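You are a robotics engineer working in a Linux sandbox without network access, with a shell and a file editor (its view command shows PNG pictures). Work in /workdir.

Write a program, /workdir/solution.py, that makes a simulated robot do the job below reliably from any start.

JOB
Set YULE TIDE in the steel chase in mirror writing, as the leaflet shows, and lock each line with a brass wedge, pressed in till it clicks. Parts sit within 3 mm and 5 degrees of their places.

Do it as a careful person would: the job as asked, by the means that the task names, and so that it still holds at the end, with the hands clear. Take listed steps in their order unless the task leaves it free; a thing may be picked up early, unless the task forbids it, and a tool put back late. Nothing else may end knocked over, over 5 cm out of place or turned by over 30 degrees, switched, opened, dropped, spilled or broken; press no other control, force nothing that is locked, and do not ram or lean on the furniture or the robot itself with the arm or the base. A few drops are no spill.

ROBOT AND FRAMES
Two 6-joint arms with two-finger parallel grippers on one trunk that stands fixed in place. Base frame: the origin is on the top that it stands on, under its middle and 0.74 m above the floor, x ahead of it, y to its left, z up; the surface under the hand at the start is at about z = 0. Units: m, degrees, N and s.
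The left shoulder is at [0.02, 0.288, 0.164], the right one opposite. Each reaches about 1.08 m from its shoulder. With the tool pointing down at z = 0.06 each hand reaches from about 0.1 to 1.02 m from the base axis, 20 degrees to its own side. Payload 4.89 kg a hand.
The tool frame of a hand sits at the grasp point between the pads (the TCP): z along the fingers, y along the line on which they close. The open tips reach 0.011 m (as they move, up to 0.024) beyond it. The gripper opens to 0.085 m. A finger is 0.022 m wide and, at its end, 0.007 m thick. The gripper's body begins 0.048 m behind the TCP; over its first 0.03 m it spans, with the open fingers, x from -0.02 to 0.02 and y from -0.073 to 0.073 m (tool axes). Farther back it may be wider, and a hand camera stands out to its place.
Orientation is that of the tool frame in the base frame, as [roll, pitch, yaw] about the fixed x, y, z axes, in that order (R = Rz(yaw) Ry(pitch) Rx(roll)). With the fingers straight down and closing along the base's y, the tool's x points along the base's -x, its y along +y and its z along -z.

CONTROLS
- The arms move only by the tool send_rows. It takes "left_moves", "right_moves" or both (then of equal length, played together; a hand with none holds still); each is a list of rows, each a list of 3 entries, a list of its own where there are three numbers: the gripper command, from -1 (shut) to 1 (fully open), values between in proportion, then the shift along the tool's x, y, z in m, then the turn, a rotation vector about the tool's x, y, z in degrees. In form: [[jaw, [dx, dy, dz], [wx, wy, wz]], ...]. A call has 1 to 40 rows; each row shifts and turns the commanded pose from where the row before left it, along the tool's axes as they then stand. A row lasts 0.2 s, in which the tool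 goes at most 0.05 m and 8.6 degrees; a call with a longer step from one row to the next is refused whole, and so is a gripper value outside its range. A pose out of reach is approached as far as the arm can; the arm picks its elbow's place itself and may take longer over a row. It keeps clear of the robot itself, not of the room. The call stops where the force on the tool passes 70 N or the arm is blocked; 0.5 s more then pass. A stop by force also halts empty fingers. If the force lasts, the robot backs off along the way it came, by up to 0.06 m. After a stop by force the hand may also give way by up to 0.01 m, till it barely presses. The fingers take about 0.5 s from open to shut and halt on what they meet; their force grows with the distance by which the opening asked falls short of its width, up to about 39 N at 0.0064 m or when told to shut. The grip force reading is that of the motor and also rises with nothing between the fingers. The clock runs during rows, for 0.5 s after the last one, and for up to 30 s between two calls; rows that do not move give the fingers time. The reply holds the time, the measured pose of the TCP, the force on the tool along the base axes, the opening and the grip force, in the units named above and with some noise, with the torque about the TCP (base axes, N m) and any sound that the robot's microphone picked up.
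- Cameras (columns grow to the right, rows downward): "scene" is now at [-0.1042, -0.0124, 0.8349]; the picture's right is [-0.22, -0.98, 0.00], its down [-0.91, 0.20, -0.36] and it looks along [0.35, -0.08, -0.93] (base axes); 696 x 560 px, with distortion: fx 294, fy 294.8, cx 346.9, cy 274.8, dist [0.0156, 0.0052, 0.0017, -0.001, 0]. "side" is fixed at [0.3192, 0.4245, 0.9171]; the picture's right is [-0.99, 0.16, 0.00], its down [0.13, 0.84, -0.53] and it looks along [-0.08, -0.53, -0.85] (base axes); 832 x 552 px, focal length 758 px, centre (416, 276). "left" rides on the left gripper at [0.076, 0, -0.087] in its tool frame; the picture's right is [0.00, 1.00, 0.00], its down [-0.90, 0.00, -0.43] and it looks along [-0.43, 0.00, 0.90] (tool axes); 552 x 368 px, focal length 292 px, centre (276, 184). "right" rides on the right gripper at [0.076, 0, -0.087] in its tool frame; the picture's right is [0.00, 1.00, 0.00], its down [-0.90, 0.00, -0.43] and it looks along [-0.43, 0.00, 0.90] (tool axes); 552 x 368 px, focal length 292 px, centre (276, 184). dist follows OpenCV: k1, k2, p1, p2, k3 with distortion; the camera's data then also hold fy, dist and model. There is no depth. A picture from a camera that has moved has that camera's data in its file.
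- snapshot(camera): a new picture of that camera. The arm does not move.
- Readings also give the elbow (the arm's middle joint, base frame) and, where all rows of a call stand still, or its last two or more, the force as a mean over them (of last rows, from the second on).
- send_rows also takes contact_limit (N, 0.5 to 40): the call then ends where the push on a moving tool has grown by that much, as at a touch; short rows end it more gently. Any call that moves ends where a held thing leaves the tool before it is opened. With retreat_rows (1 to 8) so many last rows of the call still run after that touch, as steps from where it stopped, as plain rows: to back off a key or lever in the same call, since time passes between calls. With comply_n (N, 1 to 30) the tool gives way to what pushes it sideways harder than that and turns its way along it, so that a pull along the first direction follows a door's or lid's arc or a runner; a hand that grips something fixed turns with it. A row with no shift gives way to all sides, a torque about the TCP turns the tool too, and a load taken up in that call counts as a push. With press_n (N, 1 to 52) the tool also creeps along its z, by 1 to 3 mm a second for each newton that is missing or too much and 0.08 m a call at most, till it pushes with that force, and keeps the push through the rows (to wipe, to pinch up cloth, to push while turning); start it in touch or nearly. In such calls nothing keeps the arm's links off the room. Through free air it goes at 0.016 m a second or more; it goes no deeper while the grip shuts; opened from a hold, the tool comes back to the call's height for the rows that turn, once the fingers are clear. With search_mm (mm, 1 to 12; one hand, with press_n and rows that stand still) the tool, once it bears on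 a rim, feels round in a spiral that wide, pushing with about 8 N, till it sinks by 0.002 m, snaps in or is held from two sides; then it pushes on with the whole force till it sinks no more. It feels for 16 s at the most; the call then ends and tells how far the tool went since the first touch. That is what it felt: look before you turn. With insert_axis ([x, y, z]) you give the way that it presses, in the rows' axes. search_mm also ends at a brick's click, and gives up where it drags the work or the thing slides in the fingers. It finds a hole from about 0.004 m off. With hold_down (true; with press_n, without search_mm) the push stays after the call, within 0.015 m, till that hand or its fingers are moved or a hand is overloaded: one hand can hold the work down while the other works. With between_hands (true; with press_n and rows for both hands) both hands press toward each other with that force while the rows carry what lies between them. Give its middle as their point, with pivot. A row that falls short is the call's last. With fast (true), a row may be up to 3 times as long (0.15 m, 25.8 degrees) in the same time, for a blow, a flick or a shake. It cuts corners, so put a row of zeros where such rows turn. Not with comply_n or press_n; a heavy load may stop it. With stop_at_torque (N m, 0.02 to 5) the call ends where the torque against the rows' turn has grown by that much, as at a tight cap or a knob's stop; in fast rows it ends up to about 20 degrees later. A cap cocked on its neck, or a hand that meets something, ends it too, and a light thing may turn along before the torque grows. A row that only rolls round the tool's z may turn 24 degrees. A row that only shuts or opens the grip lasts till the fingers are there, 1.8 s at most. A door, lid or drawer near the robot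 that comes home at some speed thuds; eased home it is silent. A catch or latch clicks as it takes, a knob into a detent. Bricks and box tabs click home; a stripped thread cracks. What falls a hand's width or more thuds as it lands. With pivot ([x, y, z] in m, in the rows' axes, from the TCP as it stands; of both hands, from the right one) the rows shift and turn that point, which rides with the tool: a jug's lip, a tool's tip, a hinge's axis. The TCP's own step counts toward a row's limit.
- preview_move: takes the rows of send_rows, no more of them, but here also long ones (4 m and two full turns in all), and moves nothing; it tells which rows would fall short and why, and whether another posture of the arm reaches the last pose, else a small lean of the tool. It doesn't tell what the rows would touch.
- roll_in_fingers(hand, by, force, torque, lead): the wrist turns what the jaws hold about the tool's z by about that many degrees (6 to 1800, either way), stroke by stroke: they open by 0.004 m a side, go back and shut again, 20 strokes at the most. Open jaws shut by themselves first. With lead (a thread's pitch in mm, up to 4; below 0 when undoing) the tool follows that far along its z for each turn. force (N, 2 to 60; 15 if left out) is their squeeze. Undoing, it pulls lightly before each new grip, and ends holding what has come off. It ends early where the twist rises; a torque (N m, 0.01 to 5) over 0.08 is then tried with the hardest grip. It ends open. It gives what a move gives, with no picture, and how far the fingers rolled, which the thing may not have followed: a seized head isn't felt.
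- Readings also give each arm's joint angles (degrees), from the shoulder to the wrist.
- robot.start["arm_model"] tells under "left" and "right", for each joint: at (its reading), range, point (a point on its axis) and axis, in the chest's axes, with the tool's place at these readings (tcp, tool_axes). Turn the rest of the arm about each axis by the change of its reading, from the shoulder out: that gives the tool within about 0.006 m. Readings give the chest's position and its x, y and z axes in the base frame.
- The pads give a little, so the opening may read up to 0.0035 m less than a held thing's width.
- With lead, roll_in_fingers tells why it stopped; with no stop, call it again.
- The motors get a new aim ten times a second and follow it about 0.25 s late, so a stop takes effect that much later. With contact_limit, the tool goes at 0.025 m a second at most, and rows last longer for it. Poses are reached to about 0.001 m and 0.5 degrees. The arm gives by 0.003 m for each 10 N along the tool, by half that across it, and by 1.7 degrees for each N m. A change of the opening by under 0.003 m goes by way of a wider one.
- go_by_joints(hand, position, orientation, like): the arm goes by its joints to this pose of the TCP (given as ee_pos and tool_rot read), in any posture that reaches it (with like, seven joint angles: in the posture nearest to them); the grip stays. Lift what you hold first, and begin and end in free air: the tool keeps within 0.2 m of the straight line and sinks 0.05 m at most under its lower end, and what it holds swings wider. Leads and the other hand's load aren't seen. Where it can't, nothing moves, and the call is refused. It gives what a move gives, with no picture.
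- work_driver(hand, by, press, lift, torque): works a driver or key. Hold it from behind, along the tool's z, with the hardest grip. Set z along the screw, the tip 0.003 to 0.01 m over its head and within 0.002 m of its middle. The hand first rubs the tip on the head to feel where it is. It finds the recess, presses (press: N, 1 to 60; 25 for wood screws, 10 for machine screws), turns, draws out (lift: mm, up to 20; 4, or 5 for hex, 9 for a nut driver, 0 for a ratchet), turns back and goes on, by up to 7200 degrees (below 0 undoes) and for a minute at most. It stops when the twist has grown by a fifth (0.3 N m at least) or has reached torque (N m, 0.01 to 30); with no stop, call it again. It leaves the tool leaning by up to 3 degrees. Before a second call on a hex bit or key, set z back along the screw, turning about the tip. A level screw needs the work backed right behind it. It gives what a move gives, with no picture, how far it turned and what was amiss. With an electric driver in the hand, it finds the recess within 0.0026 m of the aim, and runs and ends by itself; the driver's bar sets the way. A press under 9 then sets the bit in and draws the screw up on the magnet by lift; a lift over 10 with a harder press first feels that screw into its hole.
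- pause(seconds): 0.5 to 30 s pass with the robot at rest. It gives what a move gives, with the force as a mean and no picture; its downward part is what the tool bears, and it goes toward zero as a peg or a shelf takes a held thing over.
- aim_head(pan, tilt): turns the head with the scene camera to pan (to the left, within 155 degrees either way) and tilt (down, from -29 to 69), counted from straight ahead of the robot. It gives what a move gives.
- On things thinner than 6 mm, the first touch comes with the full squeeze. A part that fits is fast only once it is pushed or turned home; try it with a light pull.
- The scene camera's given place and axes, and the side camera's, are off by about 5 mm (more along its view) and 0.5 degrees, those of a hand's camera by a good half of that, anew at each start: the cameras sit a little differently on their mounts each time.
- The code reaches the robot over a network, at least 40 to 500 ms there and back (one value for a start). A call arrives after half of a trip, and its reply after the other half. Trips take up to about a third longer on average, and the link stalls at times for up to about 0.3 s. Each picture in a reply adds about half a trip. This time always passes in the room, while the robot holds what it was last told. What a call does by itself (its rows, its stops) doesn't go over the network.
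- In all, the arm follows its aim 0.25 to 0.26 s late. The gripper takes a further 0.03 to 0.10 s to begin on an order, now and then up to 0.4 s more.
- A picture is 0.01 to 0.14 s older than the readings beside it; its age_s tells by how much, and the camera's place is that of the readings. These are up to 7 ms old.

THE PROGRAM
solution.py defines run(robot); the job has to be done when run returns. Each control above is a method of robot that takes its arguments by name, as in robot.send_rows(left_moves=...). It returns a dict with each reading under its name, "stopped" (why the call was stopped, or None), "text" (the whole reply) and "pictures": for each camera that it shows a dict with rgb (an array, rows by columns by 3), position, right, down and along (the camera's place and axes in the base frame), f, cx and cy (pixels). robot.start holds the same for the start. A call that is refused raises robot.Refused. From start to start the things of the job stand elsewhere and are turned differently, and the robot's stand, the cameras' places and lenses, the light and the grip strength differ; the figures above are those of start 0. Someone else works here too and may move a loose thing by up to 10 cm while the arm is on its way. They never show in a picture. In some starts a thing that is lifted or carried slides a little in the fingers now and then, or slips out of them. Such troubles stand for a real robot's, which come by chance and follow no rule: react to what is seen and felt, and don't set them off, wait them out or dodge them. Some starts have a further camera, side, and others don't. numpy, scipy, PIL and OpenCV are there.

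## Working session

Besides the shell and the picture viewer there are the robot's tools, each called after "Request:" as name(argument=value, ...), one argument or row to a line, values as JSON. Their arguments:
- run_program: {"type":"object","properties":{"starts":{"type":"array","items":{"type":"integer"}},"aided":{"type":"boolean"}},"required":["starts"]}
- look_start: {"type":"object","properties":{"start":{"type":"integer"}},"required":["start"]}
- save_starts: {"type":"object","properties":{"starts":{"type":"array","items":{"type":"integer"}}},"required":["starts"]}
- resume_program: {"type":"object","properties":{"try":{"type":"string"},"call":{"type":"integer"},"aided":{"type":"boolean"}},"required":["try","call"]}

Start 0 reads:
clock: 0.0
left_ee_pos: [0.5455, 0.1313, 0.2618]
left_tool_rot: [180.0, 0.0, -179.9]
left_wrist_force: [-0.5, 0.0, 0.1]
left_ft_torque: [-0.02, 0.01, -0.01]
left_gripper_width: 0.085
left_grasp_force: 0.1
left_joint angles: [17.0, 8.8, 0.0, 93.0, 101.8, 90.0, 17.1]
left_elbow: [0.1213, 0.3951, 0.5842]
right_ee_pos: [0.5324, -0.3334, 0.3024]
right_tool_rot: [-180.0, 0.0, -180.0]
right_wrist_force: [-0.4, -0.3, 0.4]
right_ft_torque: [0.03, -0.03, 0.01]
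right_gripper_width: 0.0854
right_grasp_force: 0.1
right_joint angles: [-5.8, -3.8, 0.0, 100.2, 96.4, 90.0, -5.9]
right_elbow: [0.031, -0.4085, 0.5885]
chest position: [-0.0, 0.0, 0.164]
chest axes: [[1.0, 0.0004, 0.0], [-0.0004, 1.0, 0.0], [0.0, 0.0, 1.0]]
head pan, tilt: [-12.6, 68.8]
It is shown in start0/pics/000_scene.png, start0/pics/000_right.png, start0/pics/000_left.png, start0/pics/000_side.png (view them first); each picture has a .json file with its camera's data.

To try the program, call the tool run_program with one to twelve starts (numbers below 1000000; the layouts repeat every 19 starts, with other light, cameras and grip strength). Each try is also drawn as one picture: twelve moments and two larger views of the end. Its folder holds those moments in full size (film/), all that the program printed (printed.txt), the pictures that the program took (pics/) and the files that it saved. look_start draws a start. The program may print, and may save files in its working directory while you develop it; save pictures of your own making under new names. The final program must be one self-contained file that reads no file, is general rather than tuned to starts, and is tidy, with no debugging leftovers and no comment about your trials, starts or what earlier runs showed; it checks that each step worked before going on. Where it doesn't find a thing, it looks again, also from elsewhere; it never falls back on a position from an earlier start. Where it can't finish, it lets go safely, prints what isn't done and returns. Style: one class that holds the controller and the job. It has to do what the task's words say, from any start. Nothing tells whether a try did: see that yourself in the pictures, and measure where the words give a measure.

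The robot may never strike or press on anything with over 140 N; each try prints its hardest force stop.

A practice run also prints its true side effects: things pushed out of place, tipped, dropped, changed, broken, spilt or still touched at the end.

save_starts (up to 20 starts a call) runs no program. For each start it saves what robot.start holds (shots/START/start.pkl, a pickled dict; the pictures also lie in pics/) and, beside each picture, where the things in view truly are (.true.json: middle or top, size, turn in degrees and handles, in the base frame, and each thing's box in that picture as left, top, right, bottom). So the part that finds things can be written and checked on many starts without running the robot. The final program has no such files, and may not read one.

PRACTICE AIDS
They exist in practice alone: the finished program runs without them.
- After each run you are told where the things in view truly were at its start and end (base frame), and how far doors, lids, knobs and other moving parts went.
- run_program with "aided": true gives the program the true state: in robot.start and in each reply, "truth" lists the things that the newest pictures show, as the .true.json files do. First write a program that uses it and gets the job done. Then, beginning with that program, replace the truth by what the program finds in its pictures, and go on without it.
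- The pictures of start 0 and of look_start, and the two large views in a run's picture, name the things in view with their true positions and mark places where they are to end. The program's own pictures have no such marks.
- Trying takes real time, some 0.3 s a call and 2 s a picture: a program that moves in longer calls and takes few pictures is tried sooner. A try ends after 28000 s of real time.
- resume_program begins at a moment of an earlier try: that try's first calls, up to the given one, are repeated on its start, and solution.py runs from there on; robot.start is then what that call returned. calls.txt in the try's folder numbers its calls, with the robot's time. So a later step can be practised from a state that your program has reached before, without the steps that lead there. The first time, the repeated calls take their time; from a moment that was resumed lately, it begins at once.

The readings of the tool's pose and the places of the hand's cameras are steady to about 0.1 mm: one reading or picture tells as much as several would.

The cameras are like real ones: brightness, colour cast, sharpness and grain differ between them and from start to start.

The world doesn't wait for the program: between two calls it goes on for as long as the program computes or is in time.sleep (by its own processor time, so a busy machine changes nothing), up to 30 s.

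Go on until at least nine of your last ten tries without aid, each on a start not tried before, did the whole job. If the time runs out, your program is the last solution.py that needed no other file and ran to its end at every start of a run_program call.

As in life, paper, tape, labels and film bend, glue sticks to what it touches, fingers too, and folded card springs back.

```bash
cd /workdir; ls -laR . | head -50; for f in start0/pics/*.json; do echo $f; cat $f; echo; done
```

```text
.:
total 16
drwxr-xr-x  4 agent agent 4096 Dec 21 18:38 .
drwxr-xr-x 22 root  root  4096 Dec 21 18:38 ..
drwxr-xr-x  2 agent agent 4096 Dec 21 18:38 pics
drwxr-xr-x  3 agent agent 4096 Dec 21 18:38 start0

./pics:
total 8
drwxr-xr-x 2 agent agent 4096 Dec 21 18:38 .
drwxr-xr-x 4 agent agent 4096 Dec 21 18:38 ..

./start0:
total 12
drwxr-xr-x 3 agent agent 4096 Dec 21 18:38 .
drwxr-xr-x 4 agent agent 4096 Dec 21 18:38 ..
drwxr-xr-x 2 agent agent 4096 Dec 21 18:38 pics

./start0/pics:
total 1732
drwxr-xr-x 2 agent agent   4096 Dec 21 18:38 .
drwxr-xr-x 3 agent agent   4096 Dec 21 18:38 ..
-rw-r--r-- 1 agent agent    191 Jan  1  1970 000_left.json
-rw-r--r-- 1 agent agent 281250 Jan  1  1970 000_left.png
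-rw-r--r-- 1 agent agent    194 Jan  1  1970 000_right.json
-rw-r--r-- 1 agent agent 254934 Jan  1  1970 000_right.png
-rw-r--r-- 1 agent agent    277 Jan  1  1970 000_scene.json
-rw-r--r-- 1 agent agent 549557 Jan  1  1970 000_scene.png
-rw-r--r-- 1 agent agent    198 Jan  1  1970 000_side.json
-rw-r--r-- 1 agent agent 654754 Jan  1  1970 000_side.png
start0/pics/000_left.json
{"position": [0.4697, 0.1315, 0.3492], "right": [-0.0006, 1.0, 0.0011], "down": [0.9029, 0.0, 0.4299], "along": [0.4299, 0.0011, -0.9029], "f": 292.5, "cx": 276.0, "cy": 184.0, "age_s": 0.09}
start0/pics/000_right.json
{"position": [0.4554, -0.3323, 0.3887], "right": [-0.0005, 1.0, 0.0013], "down": [0.9029, -0.0, 0.4298], "along": [0.4298, 0.0014, -0.9029], "f": 292.5, "cx": 276.0, "cy": 184.0, "age_s": 0.099}
start0/pics/000_scene.json
{"position": [-0.1042, -0.0124, 0.8349], "right": [-0.2174, -0.9761, 0.0], "down": [-0.9098, 0.2026, -0.3624], "along": [0.3537, -0.0788, -0.932], "f": 294.0, "cx": 346.9, "cy": 274.8, "fy": 294.8, "dist": [0.0156, 0.0052, 0.0017, -0.001, 0], "model": "radial", "age_s": 0.087}
start0/pics/000_side.json
{"position": [0.3192, 0.4245, 0.9171], "right": [-0.9879, 0.1551, 0.0], "down": [0.1313, 0.8361, -0.5326], "along": [-0.0826, -0.5261, -0.8464], "f": 758.3, "cx": 416.0, "cy": 276.0, "age_s": 0.097}
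```

View /workdir/start0/pics/000_scene.png

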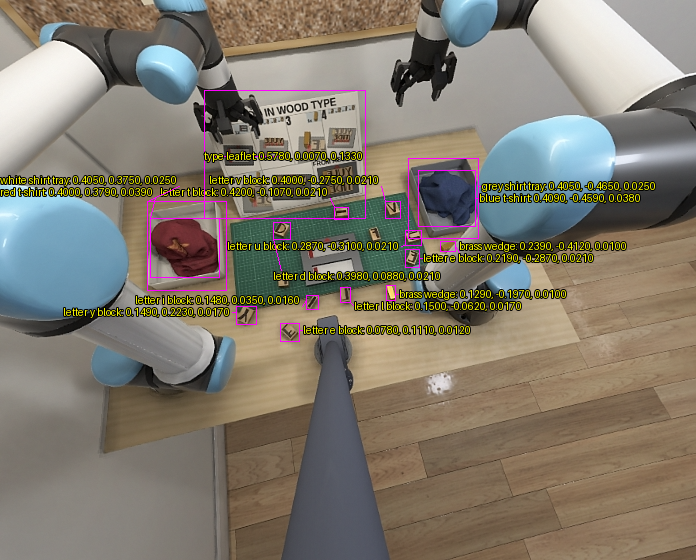

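View /workdir/start0/pics/000_right.png

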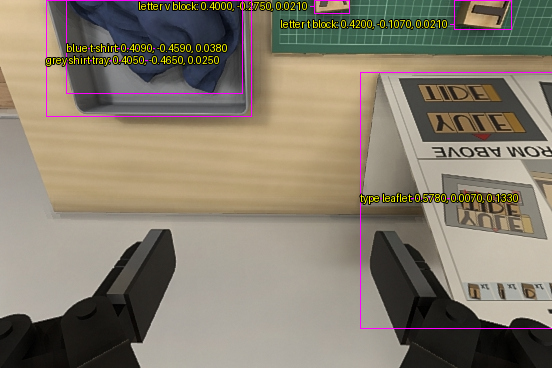

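View /workdir/start0/pics/000_left.png

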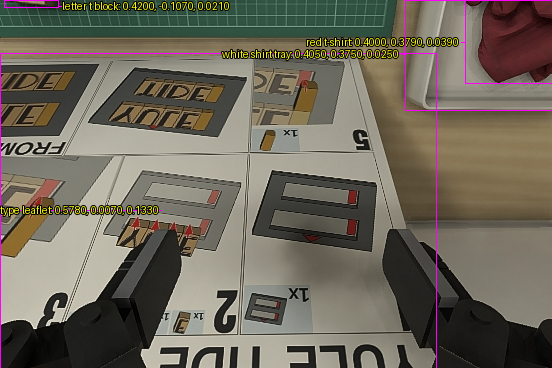

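View /workdir/start0/pics/000_side.png

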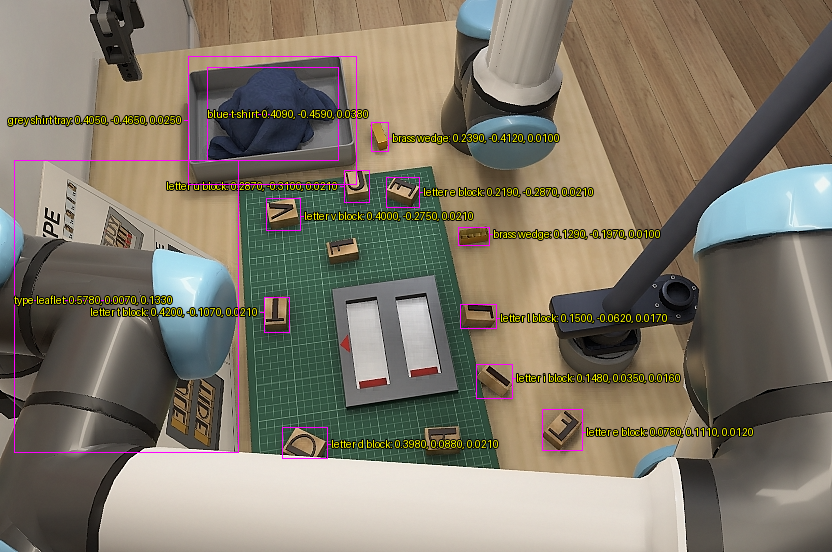

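Request:
save_starts(
  starts=[0,1,2,3,4,5,6,7,8,9,10,11,12,13,14,15,16,17,18],
)

```text
shots/0: start.pkl, pics/000_scene.true.json, pics/000_right.true.json, pics/000_left.true.json, pics/000_side.true.json
shots/1: start.pkl, pics/000_scene.true.json, pics/000_right.true.json, pics/000_left.true.json, pics/000_side.true.json
shots/2: start.pkl, pics/000_scene.true.json, pics/000_right.true.json, pics/000_left.true.json, pics/000_side.true.json
shots/3: start.pkl, pics/000_scene.true.json, pics/000_right.true.json, pics/000_left.true.json, pics/000_side.true.json
shots/4: start.pkl, pics/000_scene.true.json, pics/000_right.true.json, pics/000_left.true.json, pics/000_side.true.json
shots/5: start.pkl, pics/000_scene.true.json, pics/000_right.true.json, pics/000_left.true.json, pics/000_side.true.json
shots/6: start.pkl, pics/000_scene.true.json, pics/000_right.true.json, pics/000_left.true.json, pics/000_side.true.json
shots/7: start.pkl, pics/000_scene.true.json, pics/000_right.true.json, pics/000_left.true.json, pics/000_side.true.json
shots/8: start.pkl, pics/000_scene.true.json, pics/000_right.true.json, pics/000_left.true.json, pics/000_side.true.json
shots/9: start.pkl, pics/000_scene.true.json, pics/000_right.true.json, pics/000_left.true.json, pics/000_side.true.json
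shots/10: start.pkl, pics/000_scene.true.json, pics/000_right.true.json, pics/000_left.true.json, pics/000_side.true.json
shots/11: start.pkl, pics/000_scene.true.json, pics/000_right.true.json, pics/000_left.true.json, pics/000_side.true.json
shots/12: start.pkl, pics/000_scene.true.json, pics/000_right.true.json, pics/000_left.true.json, pics/000_side.true.json
shots/13: start.pkl, pics/000_scene.true.json, pics/000_right.true.json, pics/000_left.true.json, pics/000_side.true.json
shots/14: start.pkl, pics/000_scene.true.json, pics/000_right.true.json, pics/000_left.true.json, pics/000_side.true.json
shots/15: start.pkl, pics/000_scene.true.json, pics/000_right.true.json, pics/000_left.true.json, pics/000_side.true.json
shots/16: start.pkl, pics/000_scene.true.json, pics/000_right.true.json, pics/000_left.true.json, pics/000_side.true.json
shots/17: start.pkl, pics/000_scene.true.json, pics/000_right.true.json, pics/000_left.true.json, pics/000_side.true.json
shots/18: start.pkl, pics/000_scene.true.json, pics/000_right.true.json, pics/000_left.true.json, pics/000_side.true.json
```

```bash
cd /workdir; nproc; free -g; python3 -c "import sys,numpy,scipy,cv2,PIL; print(sys.version,numpy.__version__,scipy.__version__,cv2.__version__,PIL.__version__)"; pip list 2>/dev/null | head -60; fc-list | head -20
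```

```text
2
               total        used        free      shared  buff/cache   available
Mem:               3           0           3           0           0           3
Swap:              0           0           0
3.13.15 (main, Aug  5 2026, 12:25:43) [GCC 15.3.0] 2.3.5 1.16.1 4.12.0 12.3.0bash: fc-list: command not found
```

```bash
cd /workdir; ls -la shots/0 shots/0/pics; for f in shots/0/pics/*.true.json; do echo $f; cat $f; echo; done; python3 -c "
import pickle
d=pickle.load(open('shots/0/start.pkl','rb'))
for k,v in d.items():
    if k=='pictures':
        for c,p in v.items(): print(c,{a:(b.shape if hasattr(b,'shape') and a=='rgb' else b) for a,b in p.items()})
    else: print(k,repr(v))
"; python3 -c "help('modules')" 2>/dev/null | tail -80
```

```text
shots/0:
total 3696
drwxr-xr-x  3 agent agent    4096 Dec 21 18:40 .
drwxr-xr-x 21 agent agent    4096 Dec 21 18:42 ..
drwxr-xr-x  2 agent agent    4096 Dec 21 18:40 pics
-rw-r--r--  1 agent agent 3771109 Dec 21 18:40 start.pkl

shots/0/pics:
total 1732
drwxr-xr-x 2 agent agent   4096 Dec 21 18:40 .
drwxr-xr-x 3 agent agent   4096 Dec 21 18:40 ..
-rw-r--r-- 1 agent agent    191 Jan  1  1970 000_left.json
-rw-r--r-- 1 agent agent 281436 Jan  1  1970 000_left.png
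-rw-r--r-- 1 agent agent   2514 Jan  1  1970 000_left.true.json
-rw-r--r-- 1 agent agent    194 Jan  1  1970 000_right.json
-rw-r--r-- 1 agent agent 256973 Jan  1  1970 000_right.png
-rw-r--r-- 1 agent agent   2544 Jan  1  1970 000_right.true.json
-rw-r--r-- 1 agent agent    277 Jan  1  1970 000_scene.json
-rw-r--r-- 1 agent agent 541031 Jan  1  1970 000_scene.png
-rw-r--r-- 1 agent agent   2876 Jan  1  1970 000_scene.true.json
-rw-r--r-- 1 agent agent    198 Jan  1  1970 000_side.json
-rw-r--r-- 1 agent agent 646106 Jan  1  1970 000_side.png
-rw-r--r-- 1 agent agent   2787 Jan  1  1970 000_side.true.json
shots/0/pics/000_left.true.json
{"time_s": 0.0, "things": [{"name": "letter y block", "centre": [0.149, 0.223, 0.017], "size": [0.032, 0.042, 0.023], "yaw": 54.0, "tilt": 14, "foot_top_z": [0.0, 0.035]}, {"name": "letter u block", "centre": [0.287, -0.31, 0.021], "size": [0.031, 0.042, 0.023], "yaw": -177.0, "tilt": 0, "foot_top_z": [0.009, 0.032]}, {"name": "letter l block", "centre": [0.15, -0.062, 0.017], "size": [0.024, 0.042, 0.023], "yaw": -93.0, "tilt": 16, "foot_top_z": [0.0, 0.034]}, {"name": "letter e block", "centre": [0.219, -0.287, 0.021], "size": [0.027, 0.042, 0.023], "yaw": -126.0, "tilt": 0, "foot_top_z": [0.009, 0.032]}, {"name": "letter t block", "centre": [0.42, -0.107, 0.021], "size": [0.03, 0.042, 0.023], "yaw": -5.0, "tilt": 0, "foot_top_z": [0.009, 0.032], "box": [4, 0, 58, 7]}, {"name": "letter i block", "centre": [0.148, 0.035, 0.016], "size": [0.014, 0.042, 0.023], "yaw": 47.0, "tilt": 22, "foot_top_z": [-0.001, 0.033]}, {"name": "letter d block", "centre": [0.398, 0.088, 0.021], "size": [0.034, 0.042, 0.023], "yaw": 54.0, "tilt": 0, "foot_top_z": [0.009, 0.032]}, {"name": "letter e block", "centre": [0.078, 0.111, 0.012], "size": [0.027, 0.042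, 0.023], "yaw": 127.0, "tilt": 0, "foot_top_z": [0.0, 0.023]}, {"name": "brass wedge", "centre": [0.239, -0.412, 0.01], "size": [0.016, 0.042, 0.019], "yaw": -171.0, "tilt": 0, "foot_top_z": [0.0, 0.019]}, {"name": "brass wedge", "centre": [0.129, -0.197, 0.01], "size": [0.016, 0.042, 0.019], "yaw": 91.0, "tilt": 0, "foot_top_z": [0.0, 0.019]}, {"name": "type leaflet", "centre": [0.578, 0.007, 0.133], "size": [0.42, 0.193, 0.265], "yaw": -89.0, "tilt": 0, "foot_top_z": [0.0, 0.265], "box": [0, 53, 436, 368]}, {"name": "letter v block", "centre": [0.4, -0.275, 0.021], "size": [0.035, 0.042, 0.023], "yaw": -85.0, "tilt": 0, "foot_top_z": [0.009, 0.032]}, {"name": "blue t-shirt", "centre": [0.409, -0.459, 0.038], "corners": [[0.3, -0.48, 0.005], [0.388, -0.554, 0.006], [0.51, -0.414, 0.012], [0.413, -0.371, 0.028]], "top_z": 0.117}, {"name": "grey shirt tray", "centre": [0.405, -0.465, 0.025], "size": [0.2, 0.25, 0.05], "yaw": -90.0, "tilt": 0, "foot_top_z": [0.0, 0.05]}, {"name": "red t-shirt", "centre": [0.4, 0.379, 0.039], "corners": [[0.306, 0.391, 0.008], [0.346, 0.289, 0.005], [0.509, 0.376, 0.007], [0.459, 0.467, 0.019]], "top_z": 0.125, "box": [465, 0, 552, 83]}, {"name": "white shirt tray", "centre": [0.405, 0.375, 0.025], "size": [0.2, 0.25, 0.05], "yaw": -90.0, "tilt": 0, "foot_top_z": [0.0, 0.05], "box": [405, 0, 552, 110]}]}
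shots/0/pics/000_right.true.json
{"time_s": 0.0, "things": [{"name": "letter y block", "centre": [0.149, 0.223, 0.017], "size": [0.032, 0.042, 0.023], "yaw": 54.0, "tilt": 14, "foot_top_z": [0.0, 0.035]}, {"name": "letter u block", "centre": [0.287, -0.31, 0.021], "size": [0.031, 0.042, 0.023], "yaw": -177.0, "tilt": 0, "foot_top_z": [0.009, 0.032]}, {"name": "letter l block", "centre": [0.15, -0.062, 0.017], "size": [0.024, 0.042, 0.023], "yaw": -93.0, "tilt": 16, "foot_top_z": [0.0, 0.034]}, {"name": "letter e block", "centre": [0.219, -0.287, 0.021], "size": [0.027, 0.042, 0.023], "yaw": -126.0, "tilt": 0, "foot_top_z": [0.009, 0.032]}, {"name": "letter t block", "centre": [0.42, -0.107, 0.021], "size": [0.03, 0.042, 0.023], "yaw": -5.0, "tilt": 0, "foot_top_z": [0.009, 0.032], "box": [454, 0, 511, 29]}, {"name": "letter i block", "centre": [0.148, 0.035, 0.016], "size": [0.014, 0.042, 0.023], "yaw": 47.0, "tilt": 22, "foot_top_z": [-0.001, 0.033]}, {"name": "letter d block", "centre": [0.398, 0.088, 0.021], "size": [0.034, 0.042, 0.023], "yaw": 54.0, "tilt": 0, "foot_top_z": [0.009, 0.032]}, {"name": "letter e block", "centre": [0.078, 0.111, 0.012], "size": [0.027, 0.042, 0.023], "yaw": 127.0, "tilt": 0, "foot_top_z": [0.0, 0.023]}, {"name": "brass wedge", "centre": [0.239, -0.412, 0.01], "size": [0.016, 0.042, 0.019], "yaw": -171.0, "tilt": 0, "foot_top_z": [0.0, 0.019]}, {"name": "brass wedge", "centre": [0.129, -0.197, 0.01], "size": [0.016, 0.042, 0.019], "yaw": 91.0, "tilt": 0, "foot_top_z": [0.0, 0.019]}, {"name": "type leaflet", "centre": [0.578, 0.007, 0.133], "size": [0.42, 0.193, 0.265], "yaw": -89.0, "tilt": 0, "foot_top_z": [0.0, 0.265], "box": [360, 72, 552, 328]}, {"name": "letter v block", "centre": [0.4, -0.275, 0.021], "size": [0.035, 0.042, 0.023],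 "yaw": -85.0, "tilt": 0, "foot_top_z": [0.009, 0.032], "box": [314, 0, 349, 13]}, {"name": "blue t-shirt", "centre": [0.409, -0.459, 0.038], "corners": [[0.3, -0.48, 0.005], [0.388, -0.554, 0.006], [0.51, -0.414, 0.012], [0.413, -0.371, 0.028]], "top_z": 0.117, "box": [66, 0, 242, 93]}, {"name": "grey shirt tray", "centre": [0.405, -0.465, 0.025], "size": [0.2, 0.25, 0.05], "yaw": -90.0, "tilt": 0, "foot_top_z": [0.0, 0.05], "box": [46, 0, 251, 116]}, {"name": "red t-shirt", "centre": [0.4, 0.379, 0.039], "corners": [[0.306, 0.391, 0.008], [0.346, 0.289, 0.005], [0.509, 0.376, 0.007], [0.459, 0.467, 0.019]], "top_z": 0.125}, {"name": "white shirt tray", "centre": [0.405, 0.375, 0.025], "size": [0.2, 0.25, 0.05], "yaw": -90.0, "tilt": 0, "foot_top_z": [0.0, 0.05]}]}
shots/0/pics/000_scene.true.json
{"time_s": 0.0, "things": [{"name": "letter y block", "centre": [0.149, 0.223, 0.017], "size": [0.032, 0.042, 0.023], "yaw": 54.0, "tilt": 14, "foot_top_z": [0.0, 0.035], "box": [236, 306, 256, 324]}, {"name": "letter u block", "centre": [0.287, -0.31, 0.021], "size": [0.031, 0.042, 0.023], "yaw": -177.0, "tilt": 0, "foot_top_z": [0.009, 0.032], "box": [405, 230, 421, 245]}, {"name": "letter l block", "centre": [0.15, -0.062, 0.017], "size": [0.024, 0.042, 0.023], "yaw": -93.0, "tilt": 16, "foot_top_z": [0.0, 0.034], "box": [340, 287, 350, 302]}, {"name": "letter e block", "centre": [0.219, -0.287, 0.021], "size": [0.027, 0.042, 0.023], "yaw": -126.0, "tilt": 0, "foot_top_z": [0.009, 0.032], "box": [405, 249, 419, 267]}, {"name": "letter t block", "centre": [0.42, -0.107, 0.021], "size": [0.03, 0.042, 0.023], "yaw": -5.0, "tilt": 0, "foot_top_z": [0.009, 0.032], "box": [334, 207, 348, 219]}, {"name": "letter i block", "centre": [0.148, 0.035, 0.016], "size": [0.014, 0.042, 0.023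], "yaw": 47.0, "tilt": 22, "foot_top_z": [-0.001, 0.033], "box": [306, 295, 318, 309]}, {"name": "letter d block", "centre": [0.398, 0.088, 0.021], "size": [0.034, 0.042, 0.023], "yaw": 54.0, "tilt": 0, "foot_top_z": [0.009, 0.032], "box": [273, 222, 290, 239]}, {"name": "letter e block", "centre": [0.078, 0.111, 0.012], "size": [0.027, 0.042, 0.023], "yaw": 127.0, "tilt": 0, "foot_top_z": [0.0, 0.023], "box": [280, 323, 299, 341]}, {"name": "brass wedge", "centre": [0.239, -0.412, 0.01], "size": [0.016, 0.042, 0.019], "yaw": -171.0, "tilt": 0, "foot_top_z": [0.0, 0.019], "box": [440, 241, 455, 251]}, {"name": "brass wedge", "centre": [0.129, -0.197, 0.01], "size": [0.016, 0.042, 0.019], "yaw": 91.0, "tilt": 0, "foot_top_z": [0.0, 0.019], "box": [386, 285, 395, 300]}, {"name": "type leaflet", "centre": [0.578, 0.007, 0.133], "size": [0.42, 0.193, 0.265], "yaw": -89.0, "tilt": 0, "foot_top_z": [0.0, 0.265], "box": [204, 90, 365, 218]}, {"name": "letter v block", "centre": [0.4, -0.275, 0.021], "size": [0.035, 0.042, 0.023], "yaw": -85.0, "tilt": 0, "foot_top_z": [0.009, 0.032], "box": [385, 201, 400, 218]}, {"name": "blue t-shirt", "centre": [0.409, -0.459, 0.038], "corners": [[0.3, -0.48, 0.005], [0.388, -0.554, 0.006], [0.51, -0.414, 0.012], [0.413, -0.371, 0.028]], "top_z": 0.117, "box": [418, 170, 475, 226]}, {"name": "grey shirt tray", "centre": [0.405, -0.465, 0.025], "size": [0.2, 0.25, 0.05], "yaw": -90.0, "tilt": 0, "foot_top_z": [0.0, 0.05], "box": [408, 158, 478, 238]}, {"name": "red t-shirt", "centre": [0.4, 0.379, 0.039], "corners": [[0.306, 0.391, 0.008], [0.346, 0.289, 0.005], [0.509, 0.376, 0.007], [0.459, 0.467, 0.019]], "top_z": 0.125, "box": [150, 218, 219, 277]}, {"name": "white shirt tray", "centre": [0.405, 0.375, 0.025], "size": [0.2, 0.25, 0.05],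 "yaw": -90.0, "tilt": 0, "foot_top_z": [0.0, 0.05], "box": [147, 201, 226, 290]}]}
shots/0/pics/000_side.true.json
{"time_s": 0.0, "things": [{"name": "letter y block", "centre": [0.149, 0.223, 0.017], "size": [0.032, 0.042, 0.023], "yaw": 54.0, "tilt": 14, "foot_top_z": [0.0, 0.035]}, {"name": "letter u block", "centre": [0.287, -0.31, 0.021], "size": [0.031, 0.042, 0.023], "yaw": -177.0, "tilt": 0, "foot_top_z": [0.009, 0.032], "box": [344, 170, 369, 202]}, {"name": "letter l block", "centre": [0.15, -0.062, 0.017], "size": [0.024, 0.042, 0.023], "yaw": -93.0, "tilt": 16, "foot_top_z": [0.0, 0.034], "box": [460, 304, 496, 328]}, {"name": "letter e block", "centre": [0.219, -0.287, 0.021], "size": [0.027, 0.042, 0.023], "yaw": -126.0, "tilt": 0, "foot_top_z": [0.009, 0.032], "box": [386, 177, 419, 207]}, {"name": "letter t block", "centre": [0.42, -0.107, 0.021], "size": [0.03, 0.042, 0.023], "yaw": -5.0, "tilt": 0, "foot_top_z": [0.009, 0.032], "box": [264, 297, 289, 332]}, {"name": "letter i block", "centre": [0.148, 0.035, 0.016], "size": [0.014, 0.042, 0.023], "yaw": 47.0, "tilt": 22, "foot_top_z": [-0.001, 0.033], "box": [476, 364, 512, 398]}, {"name": "letter d block", "centre": [0.398, 0.088, 0.021], "size": [0.034, 0.042, 0.023], "yaw": 54.0, "tilt": 0, "foot_top_z": [0.009, 0.032], "box": [282, 427, 327, 458]}, {"name": "letter e block", "centre": [0.078, 0.111, 0.012], "size": [0.027, 0.042, 0.023], "yaw": 127.0, "tilt": 0, "foot_top_z": [0.0, 0.023], "box": [542, 409, 582, 450]}, {"name": "brass wedge", "centre": [0.239, -0.412, 0.01], "size": [0.016, 0.042, 0.019], "yaw": -171.0, "tilt": 0, "foot_top_z": [0.0, 0.019], "box": [371, 122, 388, 151]}, {"name": "brass wedge", "centre": [0.129, -0.197, 0.01], "size": [0.016, 0.042, 0.019], "yaw": 91.0, "tilt": 0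, "foot_top_z": [0.0, 0.019], "box": [458, 227, 489, 245]}, {"name": "type leaflet", "centre": [0.578, 0.007, 0.133], "size": [0.42, 0.193, 0.265], "yaw": -89.0, "tilt": 0, "foot_top_z": [0.0, 0.265], "box": [14, 160, 238, 452]}, {"name": "letter v block", "centre": [0.4, -0.275, 0.021], "size": [0.035, 0.042, 0.023], "yaw": -85.0, "tilt": 0, "foot_top_z": [0.009, 0.032], "box": [266, 198, 300, 230]}, {"name": "blue t-shirt", "centre": [0.409, -0.459, 0.038], "corners": [[0.3, -0.48, 0.005], [0.388, -0.554, 0.006], [0.51, -0.414, 0.012], [0.413, -0.371, 0.028]], "top_z": 0.117, "box": [207, 67, 338, 160]}, {"name": "grey shirt tray", "centre": [0.405, -0.465, 0.025], "size": [0.2, 0.25, 0.05], "yaw": -90.0, "tilt": 0, "foot_top_z": [0.0, 0.05], "box": [188, 56, 356, 184]}, {"name": "red t-shirt", "centre": [0.4, 0.379, 0.039], "corners": [[0.306, 0.391, 0.008], [0.346, 0.289, 0.005], [0.509, 0.376, 0.007], [0.459, 0.467, 0.019]], "top_z": 0.125}, {"name": "white shirt tray", "centre": [0.405, 0.375, 0.025], "size": [0.2, 0.25, 0.05], "yaw": -90.0, "tilt": 0, "foot_top_z": [0.0, 0.05]}]}
stopped None
text 'clock: 0.0\nleft_ee_pos: [0.5455, 0.1313, 0.2618]\nleft_tool_rot: [180.0, 0.0, -179.9]\nleft_wrist_force: [-0.5, 0.0, 0.1]\nleft_ft_torque: [-0.02, 0.01, -0.01]\nleft_gripper_width: 0.085\nleft_grasp_force: 0.1\nleft_joint angles: [17.0, 8.8, 0.0, 93.0, 101.8, 90.0, 17.1]\nleft_elbow: [0.1213, 0.3951, 0.5842]\nright_ee_pos: [0.5324, -0.3334, 0.3024]\nright_tool_rot: [-180.0, 0.0, -180.0]\nright_wrist_force: [-0.4, -0.3, 0.4]\nright_ft_torque: [0.03, -0.03, 0.01]\nright_gripper_width: 0.0854\nright_grasp_force: 0.1\nright_joint angles: [-5.8, -3.8, 0.0, 100.2, 96.4, 90.0, -5.9]\nright_elbow: [0.031, -0.4085, 0.5885]\nchest position: [-0.0, 0.0, 0.164]\nchest axes: [[1.0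, 0.0004, 0.0], [-0.0004, 1.0, 0.0], [0.0, 0.0, 1.0]]\nhead pan, tilt: [-12.6, 68.8]'
clock 0.0
left_ee_pos [0.5455, 0.1313, 0.2618]
left_tool_rot [180.0, 0.0, -179.9]
left_wrist_force [-0.5, 0.0, 0.1]
left_ft_torque [-0.02, 0.01, -0.01]
left_gripper_width 0.085
left_grasp_force 0.1
left_joint angles [17.0, 8.8, 0.0, 93.0, 101.8, 90.0, 17.1]
left_elbow [0.1213, 0.3951, 0.5842]
right_ee_pos [0.5324, -0.3334, 0.3024]
right_tool_rot [-180.0, 0.0, -180.0]
right_wrist_force [-0.4, -0.3, 0.4]
right_ft_torque [0.03, -0.03, 0.01]
right_gripper_width 0.0854
right_grasp_force 0.1
right_joint angles [-5.8, -3.8, 0.0, 100.2, 96.4, 90.0, -5.9]
right_elbow [0.031, -0.4085, 0.5885]
chest position [-0.0, 0.0, 0.164]
chest axes [[1.0, 0.0004, 0.0], [-0.0004, 1.0, 0.0], [0.0, 0.0, 1.0]]
head pan, tilt [-12.6, 68.8]
scene {'position': array([-0.1042, -0.0124,  0.8349]), 'right': array([-0.2174, -0.9761,  0.    ]), 'down': array([-0.9098,  0.2026, -0.3624]), 'along': array([ 0.3537, -0.0788, -0.932 ]), 'f': 294.0, 'cx': 346.9, 'cy': 274.8, 'fy': 294.8, 'dist': array([ 0.0156,  0.0052,  0.0017, -0.001 ,  0.    ]), 'model': 'radial', 'age_s': 0.087, 'rgb': (560, 696, 3)}
right {'position': array([ 0.4554, -0.3323,  0.3887]), 'right': array([-5.0e-04,  1.0e+00,  1.3e-03]), 'down': array([ 0.9029, -0.    ,  0.4298]), 'along': array([ 0.4298,  0.0014, -0.9029]), 'f': 292.5, 'cx': 276.0, 'cy': 184.0, 'age_s': 0.099, 'rgb': (368, 552, 3)}
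left {'position': array([0.4697, 0.1315, 0.3492]), 'right': array([-6.0e-04,  1.0e+00,  1.1e-03]), 'down': array([0.9029, 0.    , 0.4299]), 'along': array([ 0.4299,  0.0011, -0.9029]), 'f': 292.5, 'cx': 276.0, 'cy': 184.0, 'age_s': 0.09, 'rgb': (368, 552, 3)}
side {'position': array([0.3192, 0.4245, 0.9171]), 'right': array([-0.9879,  0.1551,  0.    ]), 'down': array([ 0.1313,  0.8361, -0.5326]), 'along': array([-0.0826, -0.5261, -0.8464]), 'f': 758.3, 'cx': 416.0, 'cy': 276.0, 'age_s': 0.097, 'rgb': (552, 832, 3)}
arm_model {'left': {'at': [17.05, 8.83, 0.0, 92.97, 101.82, 89.99, 17.08], 'range': [[-170.0, 170.0], [-95.0, 112.0], [0.0, 0.0], [2.0, 164.0], [-66.0, 273.0], [-170.0, 170.0], [-175.0, 175.0]], 'point': [[0.06, 0.42, 0.0], [0.0195, 0.2881, 0.0], [0.0195, 0.2881, 0.0], [0.1203, 0.3942, 0.42], [0.4872, 0.2817, 0.3398], [0.4499, 0.1603, 0.3398], [0.5456, 0.1309, 0.2399]], 'axis': [[0.0, 0.0, -1.0], [0.2931, 0.9561, 0.0], [0.0, 0.0, 0.0], [0.2931, 0.9561, 0.0], [-0.2931, -0.9561, 0.0], [0.9561, -0.2931, 0.0003], [-0.0002, 0.0003, 1.0]], 'slides': [False, False, False, False, False, False, False], 'tcp': [0.5456, 0.1309, 0.0978], 'tool_axes': [[-1.0, -0.0006, -0.0002], [-0.0006, 1.0, -0.0003], [0.0002, -0.0003, -1.0]]}, 'right': {'at': [-5.84, -3.85, 0.0, 100.23, 96.38, 90.0, -5.86], 'range': [[-170.0, 170.0], [-95.0, 112.0], [0.0, 0.0], [2.0, 164.0], [-66.0, 273.0], [-170.0, 170.0], [-175.0, 175.0]], 'point': [[0.06, -0.42, 0.0], [0.074, -0.2827, 0.0], [0.074, -0.2827, 0.0], [0.0323, -0.4101, 0.4241], [0.4199, -0.4498, 0.3805], [0.4328, -0.3235, 0.3805], [0.5323, -0.3336, 0.2805]], 'axis': [[0.0, 0.0, 1.0], [0.1018, 0.9948, 0.0], [0.0, 0.0, 0.0], [0.1018, 0.9948, 0.0], [-0.1018, -0.9948, 0.0], [-0.9948, 0.1018, 0.0], [0.0, 0.0, -1.0]], 'slides': [False, False, False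, False, False, False, False], 'tcp': [0.5323, -0.3336, 0.1384], 'tool_axes': [[-1.0, -0.0004, 0.0], [-0.0004, 1.0, 0.0], [0.0, 0.0, -1.0]]}}
__future__          _string             fileinput           resource
__hello__           _strptime           fnmatch             rlcompleter
__phello__          _struct             fractions           robot_link
_abc                _suggestions        fsspec              runpy
_aix_support        _symtable           ftplib              sched
_android_support    _sysconfig          functools           scipy
_apple_support      _sysconfigdata__linux_x86_64-linux-gnu gc                  secrets
_ast                _testbuffer         genericpath         select
_asyncio            _testcapi           getopt              selectors
_bisect             _testclinic         getpass             shelve
_blake2             _testclinic_limited gettext             shlex
_bz2                _testexternalinspection glfw                shutil
_codecs             _testimportmultiple glob                signal
_codecs_cn          _testinternalcapi   graphlib            site
_codecs_hk          _testlimitedcapi    grp                 smtplib
_codecs_iso2022     _testmultiphase     gzip                socket
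_codecs_jp          _testsinglephase    hashlib             socketserver
_codecs_kr          _thread             heapq               sqlite3
_codecs_tw          _threading_local    hmac                sre_compile
_collections        _tokenize           html                sre_constants
_collections_abc    _tracemalloc        http                sre_parse
_colorize           _typing             idlelib             ssl
_compat_pickle      _uuid               imaplib             stat
_compression        _warnings           importlib           statistics
_contextvars        _weakref            importlib_resources string
_csv                _weakrefset         inspect             stringprep
_ctypes             _xxtestfuzz         io                  struct
_ctypes_test        _zoneinfo           ipaddress           subprocess
_curses             abc                 itertools           symtable
_curses_panel       absl                json                sys
_datetime           antigravity         keyword             sysconfig
_dbm                argparse            linecache           syslog
_decimal            array               locale              tabnanny
_elementtree        ast                 logging             tarfile
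_functools          asyncio             lzma                tempfile
_gdbm               atexit              mailbox             termios
_hashlib            base64              marshal             test
_heapq              bdb                 math                textwrap
_imp                binascii            mimetypes           this
_interpchannels     bisect              mmap                threading
_interpqueues       builtins            modulefinder        time
_interpreters       bz2                 mujoco              timeit
_io                 cProfile            multiprocessing     tkinter
_ios_support        calendar            netrc               token
_json               cmath               ntpath              tokenize
_locale             cmd                 nturl2path          tomllib
_lsprof             code                numbers             trace
_lzma               codecs              numpy               traceback
_markupbase         codeop              opcode              tracemalloc
_md5                collections         operator            tty
_multibytecodec     colorsys            optparse            turtle
_multiprocessing    compileall          os                  turtledemo
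_opcode             concurrent          pathlib             types
_opcode_metadata    configparser        pdb                 typing
_operator           contextlib          pickle              typing_extensions
_osx_support        contextvars         pickletools         unicodedata
_pickle             copy                pkgutil             unittest
_posixshmem         copyreg             platform            urllib
_posixsubprocess    csv                 plistlib            uuid
_py_abc             ctypes              poplib              venv
_pydatetime         curses              posix               warnings
_pydecimal          cv2                 posixpath           wave
_pyio               dataclasses         pprint              weakref
_pylong             datetime            profile             webbrowser
_pyrepl             dbm                 pstats              wsgiref
_queue              decimal             pty                 xml
_random             difflib             pwd                 xmlrpc
_sha1               dis                 py_compile          xxlimited
_sha2               doctest             pyclbr              xxlimited_35
_sha3               email               pydoc               xxsubtype
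_signal             encodings           pydoc_data          zipapp
_sitebuiltins       ensurepip           pyexpat             zipfile
_socket             enum                queue               zipimport
_sqlite3            errno               quopri              zipp
_sre                etils               random              zlib
_ssl                faulthandler        re                  zoneinfo

Enter any module name to get more help.  Or, type "modules spam" to search
for modules whose name or summary contain the string "spam".
```

```bash
cd /workdir; mkdir -p dev tmp; cat > dev/summ.py <<'E'
import json,pickle,glob
for s in range(19):
    t=json.load(open(f'shots/{s}/pics/000_scene.true.json'))
    d=pickle.load(open(f'shots/{s}/start.pkl','rb'))
    print('== start',s,d['left_ee_pos'],d['right_ee_pos'],d['head pan, tilt'],d['chest position'],d['scene']['position'] if 'scene' in d else d['pictures']['scene']['position'])
    for th in t['things']:
        if 'shirt' in th['name'] and 'tray' not in th['name']: continue
        print('   ',th['name'][:22].ljust(22),th['centre'],th.get('size'),th.get('yaw'),th.get('tilt'),th.get('foot_top_z'))
E
python3 dev/summ.py | head -130
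```

```text
== start 0 [0.5455, 0.1313, 0.2618] [0.5324, -0.3334, 0.3024] [-12.6, 68.8] [-0.0, 0.0, 0.164] [-0.1042 -0.0124  0.8349]
    letter y block         [0.149, 0.223, 0.017] [0.032, 0.042, 0.023] 54.0 14 [0.0, 0.035]
    letter u block         [0.287, -0.31, 0.021] [0.031, 0.042, 0.023] -177.0 0 [0.009, 0.032]
    letter l block         [0.15, -0.062, 0.017] [0.024, 0.042, 0.023] -93.0 16 [0.0, 0.034]
    letter e block         [0.219, -0.287, 0.021] [0.027, 0.042, 0.023] -126.0 0 [0.009, 0.032]
    letter t block         [0.42, -0.107, 0.021] [0.03, 0.042, 0.023] -5.0 0 [0.009, 0.032]
    letter i block         [0.148, 0.035, 0.016] [0.014, 0.042, 0.023] 47.0 22 [-0.001, 0.033]
    letter d block         [0.398, 0.088, 0.021] [0.034, 0.042, 0.023] 54.0 0 [0.009, 0.032]
    letter e block         [0.078, 0.111, 0.012] [0.027, 0.042, 0.023] 127.0 0 [0.0, 0.023]
    brass wedge            [0.239, -0.412, 0.01] [0.016, 0.042, 0.019] -171.0 0 [0.0, 0.019]
    brass wedge            [0.129, -0.197, 0.01] [0.016, 0.042, 0.019] 91.0 0 [0.0, 0.019]
    type leaflet           [0.578, 0.007, 0.133] [0.42, 0.193, 0.265] -89.0 0 [0.0, 0.265]
    letter v block         [0.4, -0.275, 0.021] [0.035, 0.042, 0.023] -85.0 0 [0.009, 0.032]
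    grey shirt tray        [0.405, -0.465, 0.025] [0.2, 0.25, 0.05] -90.0 0 [0.0, 0.05]
    white shirt tray       [0.405, 0.375, 0.025] [0.2, 0.25, 0.05] -90.0 0 [0.0, 0.05]Traceback (most recent call last):
  File "/workdir/dev/summ.py", line 5, in <module>
    print('== start',s,d['left_ee_pos'],d['right_ee_pos'],d['head pan, tilt'],d['chest position'],d['scene']['position'] if 'scene' in d else d['pictures']['scene']['position'])
                                                          ~^^^^^^^^^^^^^^^^^^
KeyError: 'head pan, tilt'
```

```bash
cd /workdir; cat > dev/mont.py <<'E'
import cv2,numpy as np
ims=[]
for s in range(19):
    im=cv2.imread(f'shots/{s}/pics/000_side.png')
    im=cv2.resize(im,(624,414),interpolation=cv2.INTER_AREA)
    cv2.putText(im,str(s),(5,25),0,0.9,(0,0,255),2)
    ims.append(im)
ims.append(ims[0]*0)
for k in range(2):
    a=ims[k*9:k*9+9]
    cv2.imwrite(f'tmp/side{k}.png',np.vstack([np.hstack(a[i*3:i*3+3]) for i in range(3)]))
E
python3 dev/mont.py
```

```text
(no output)
```

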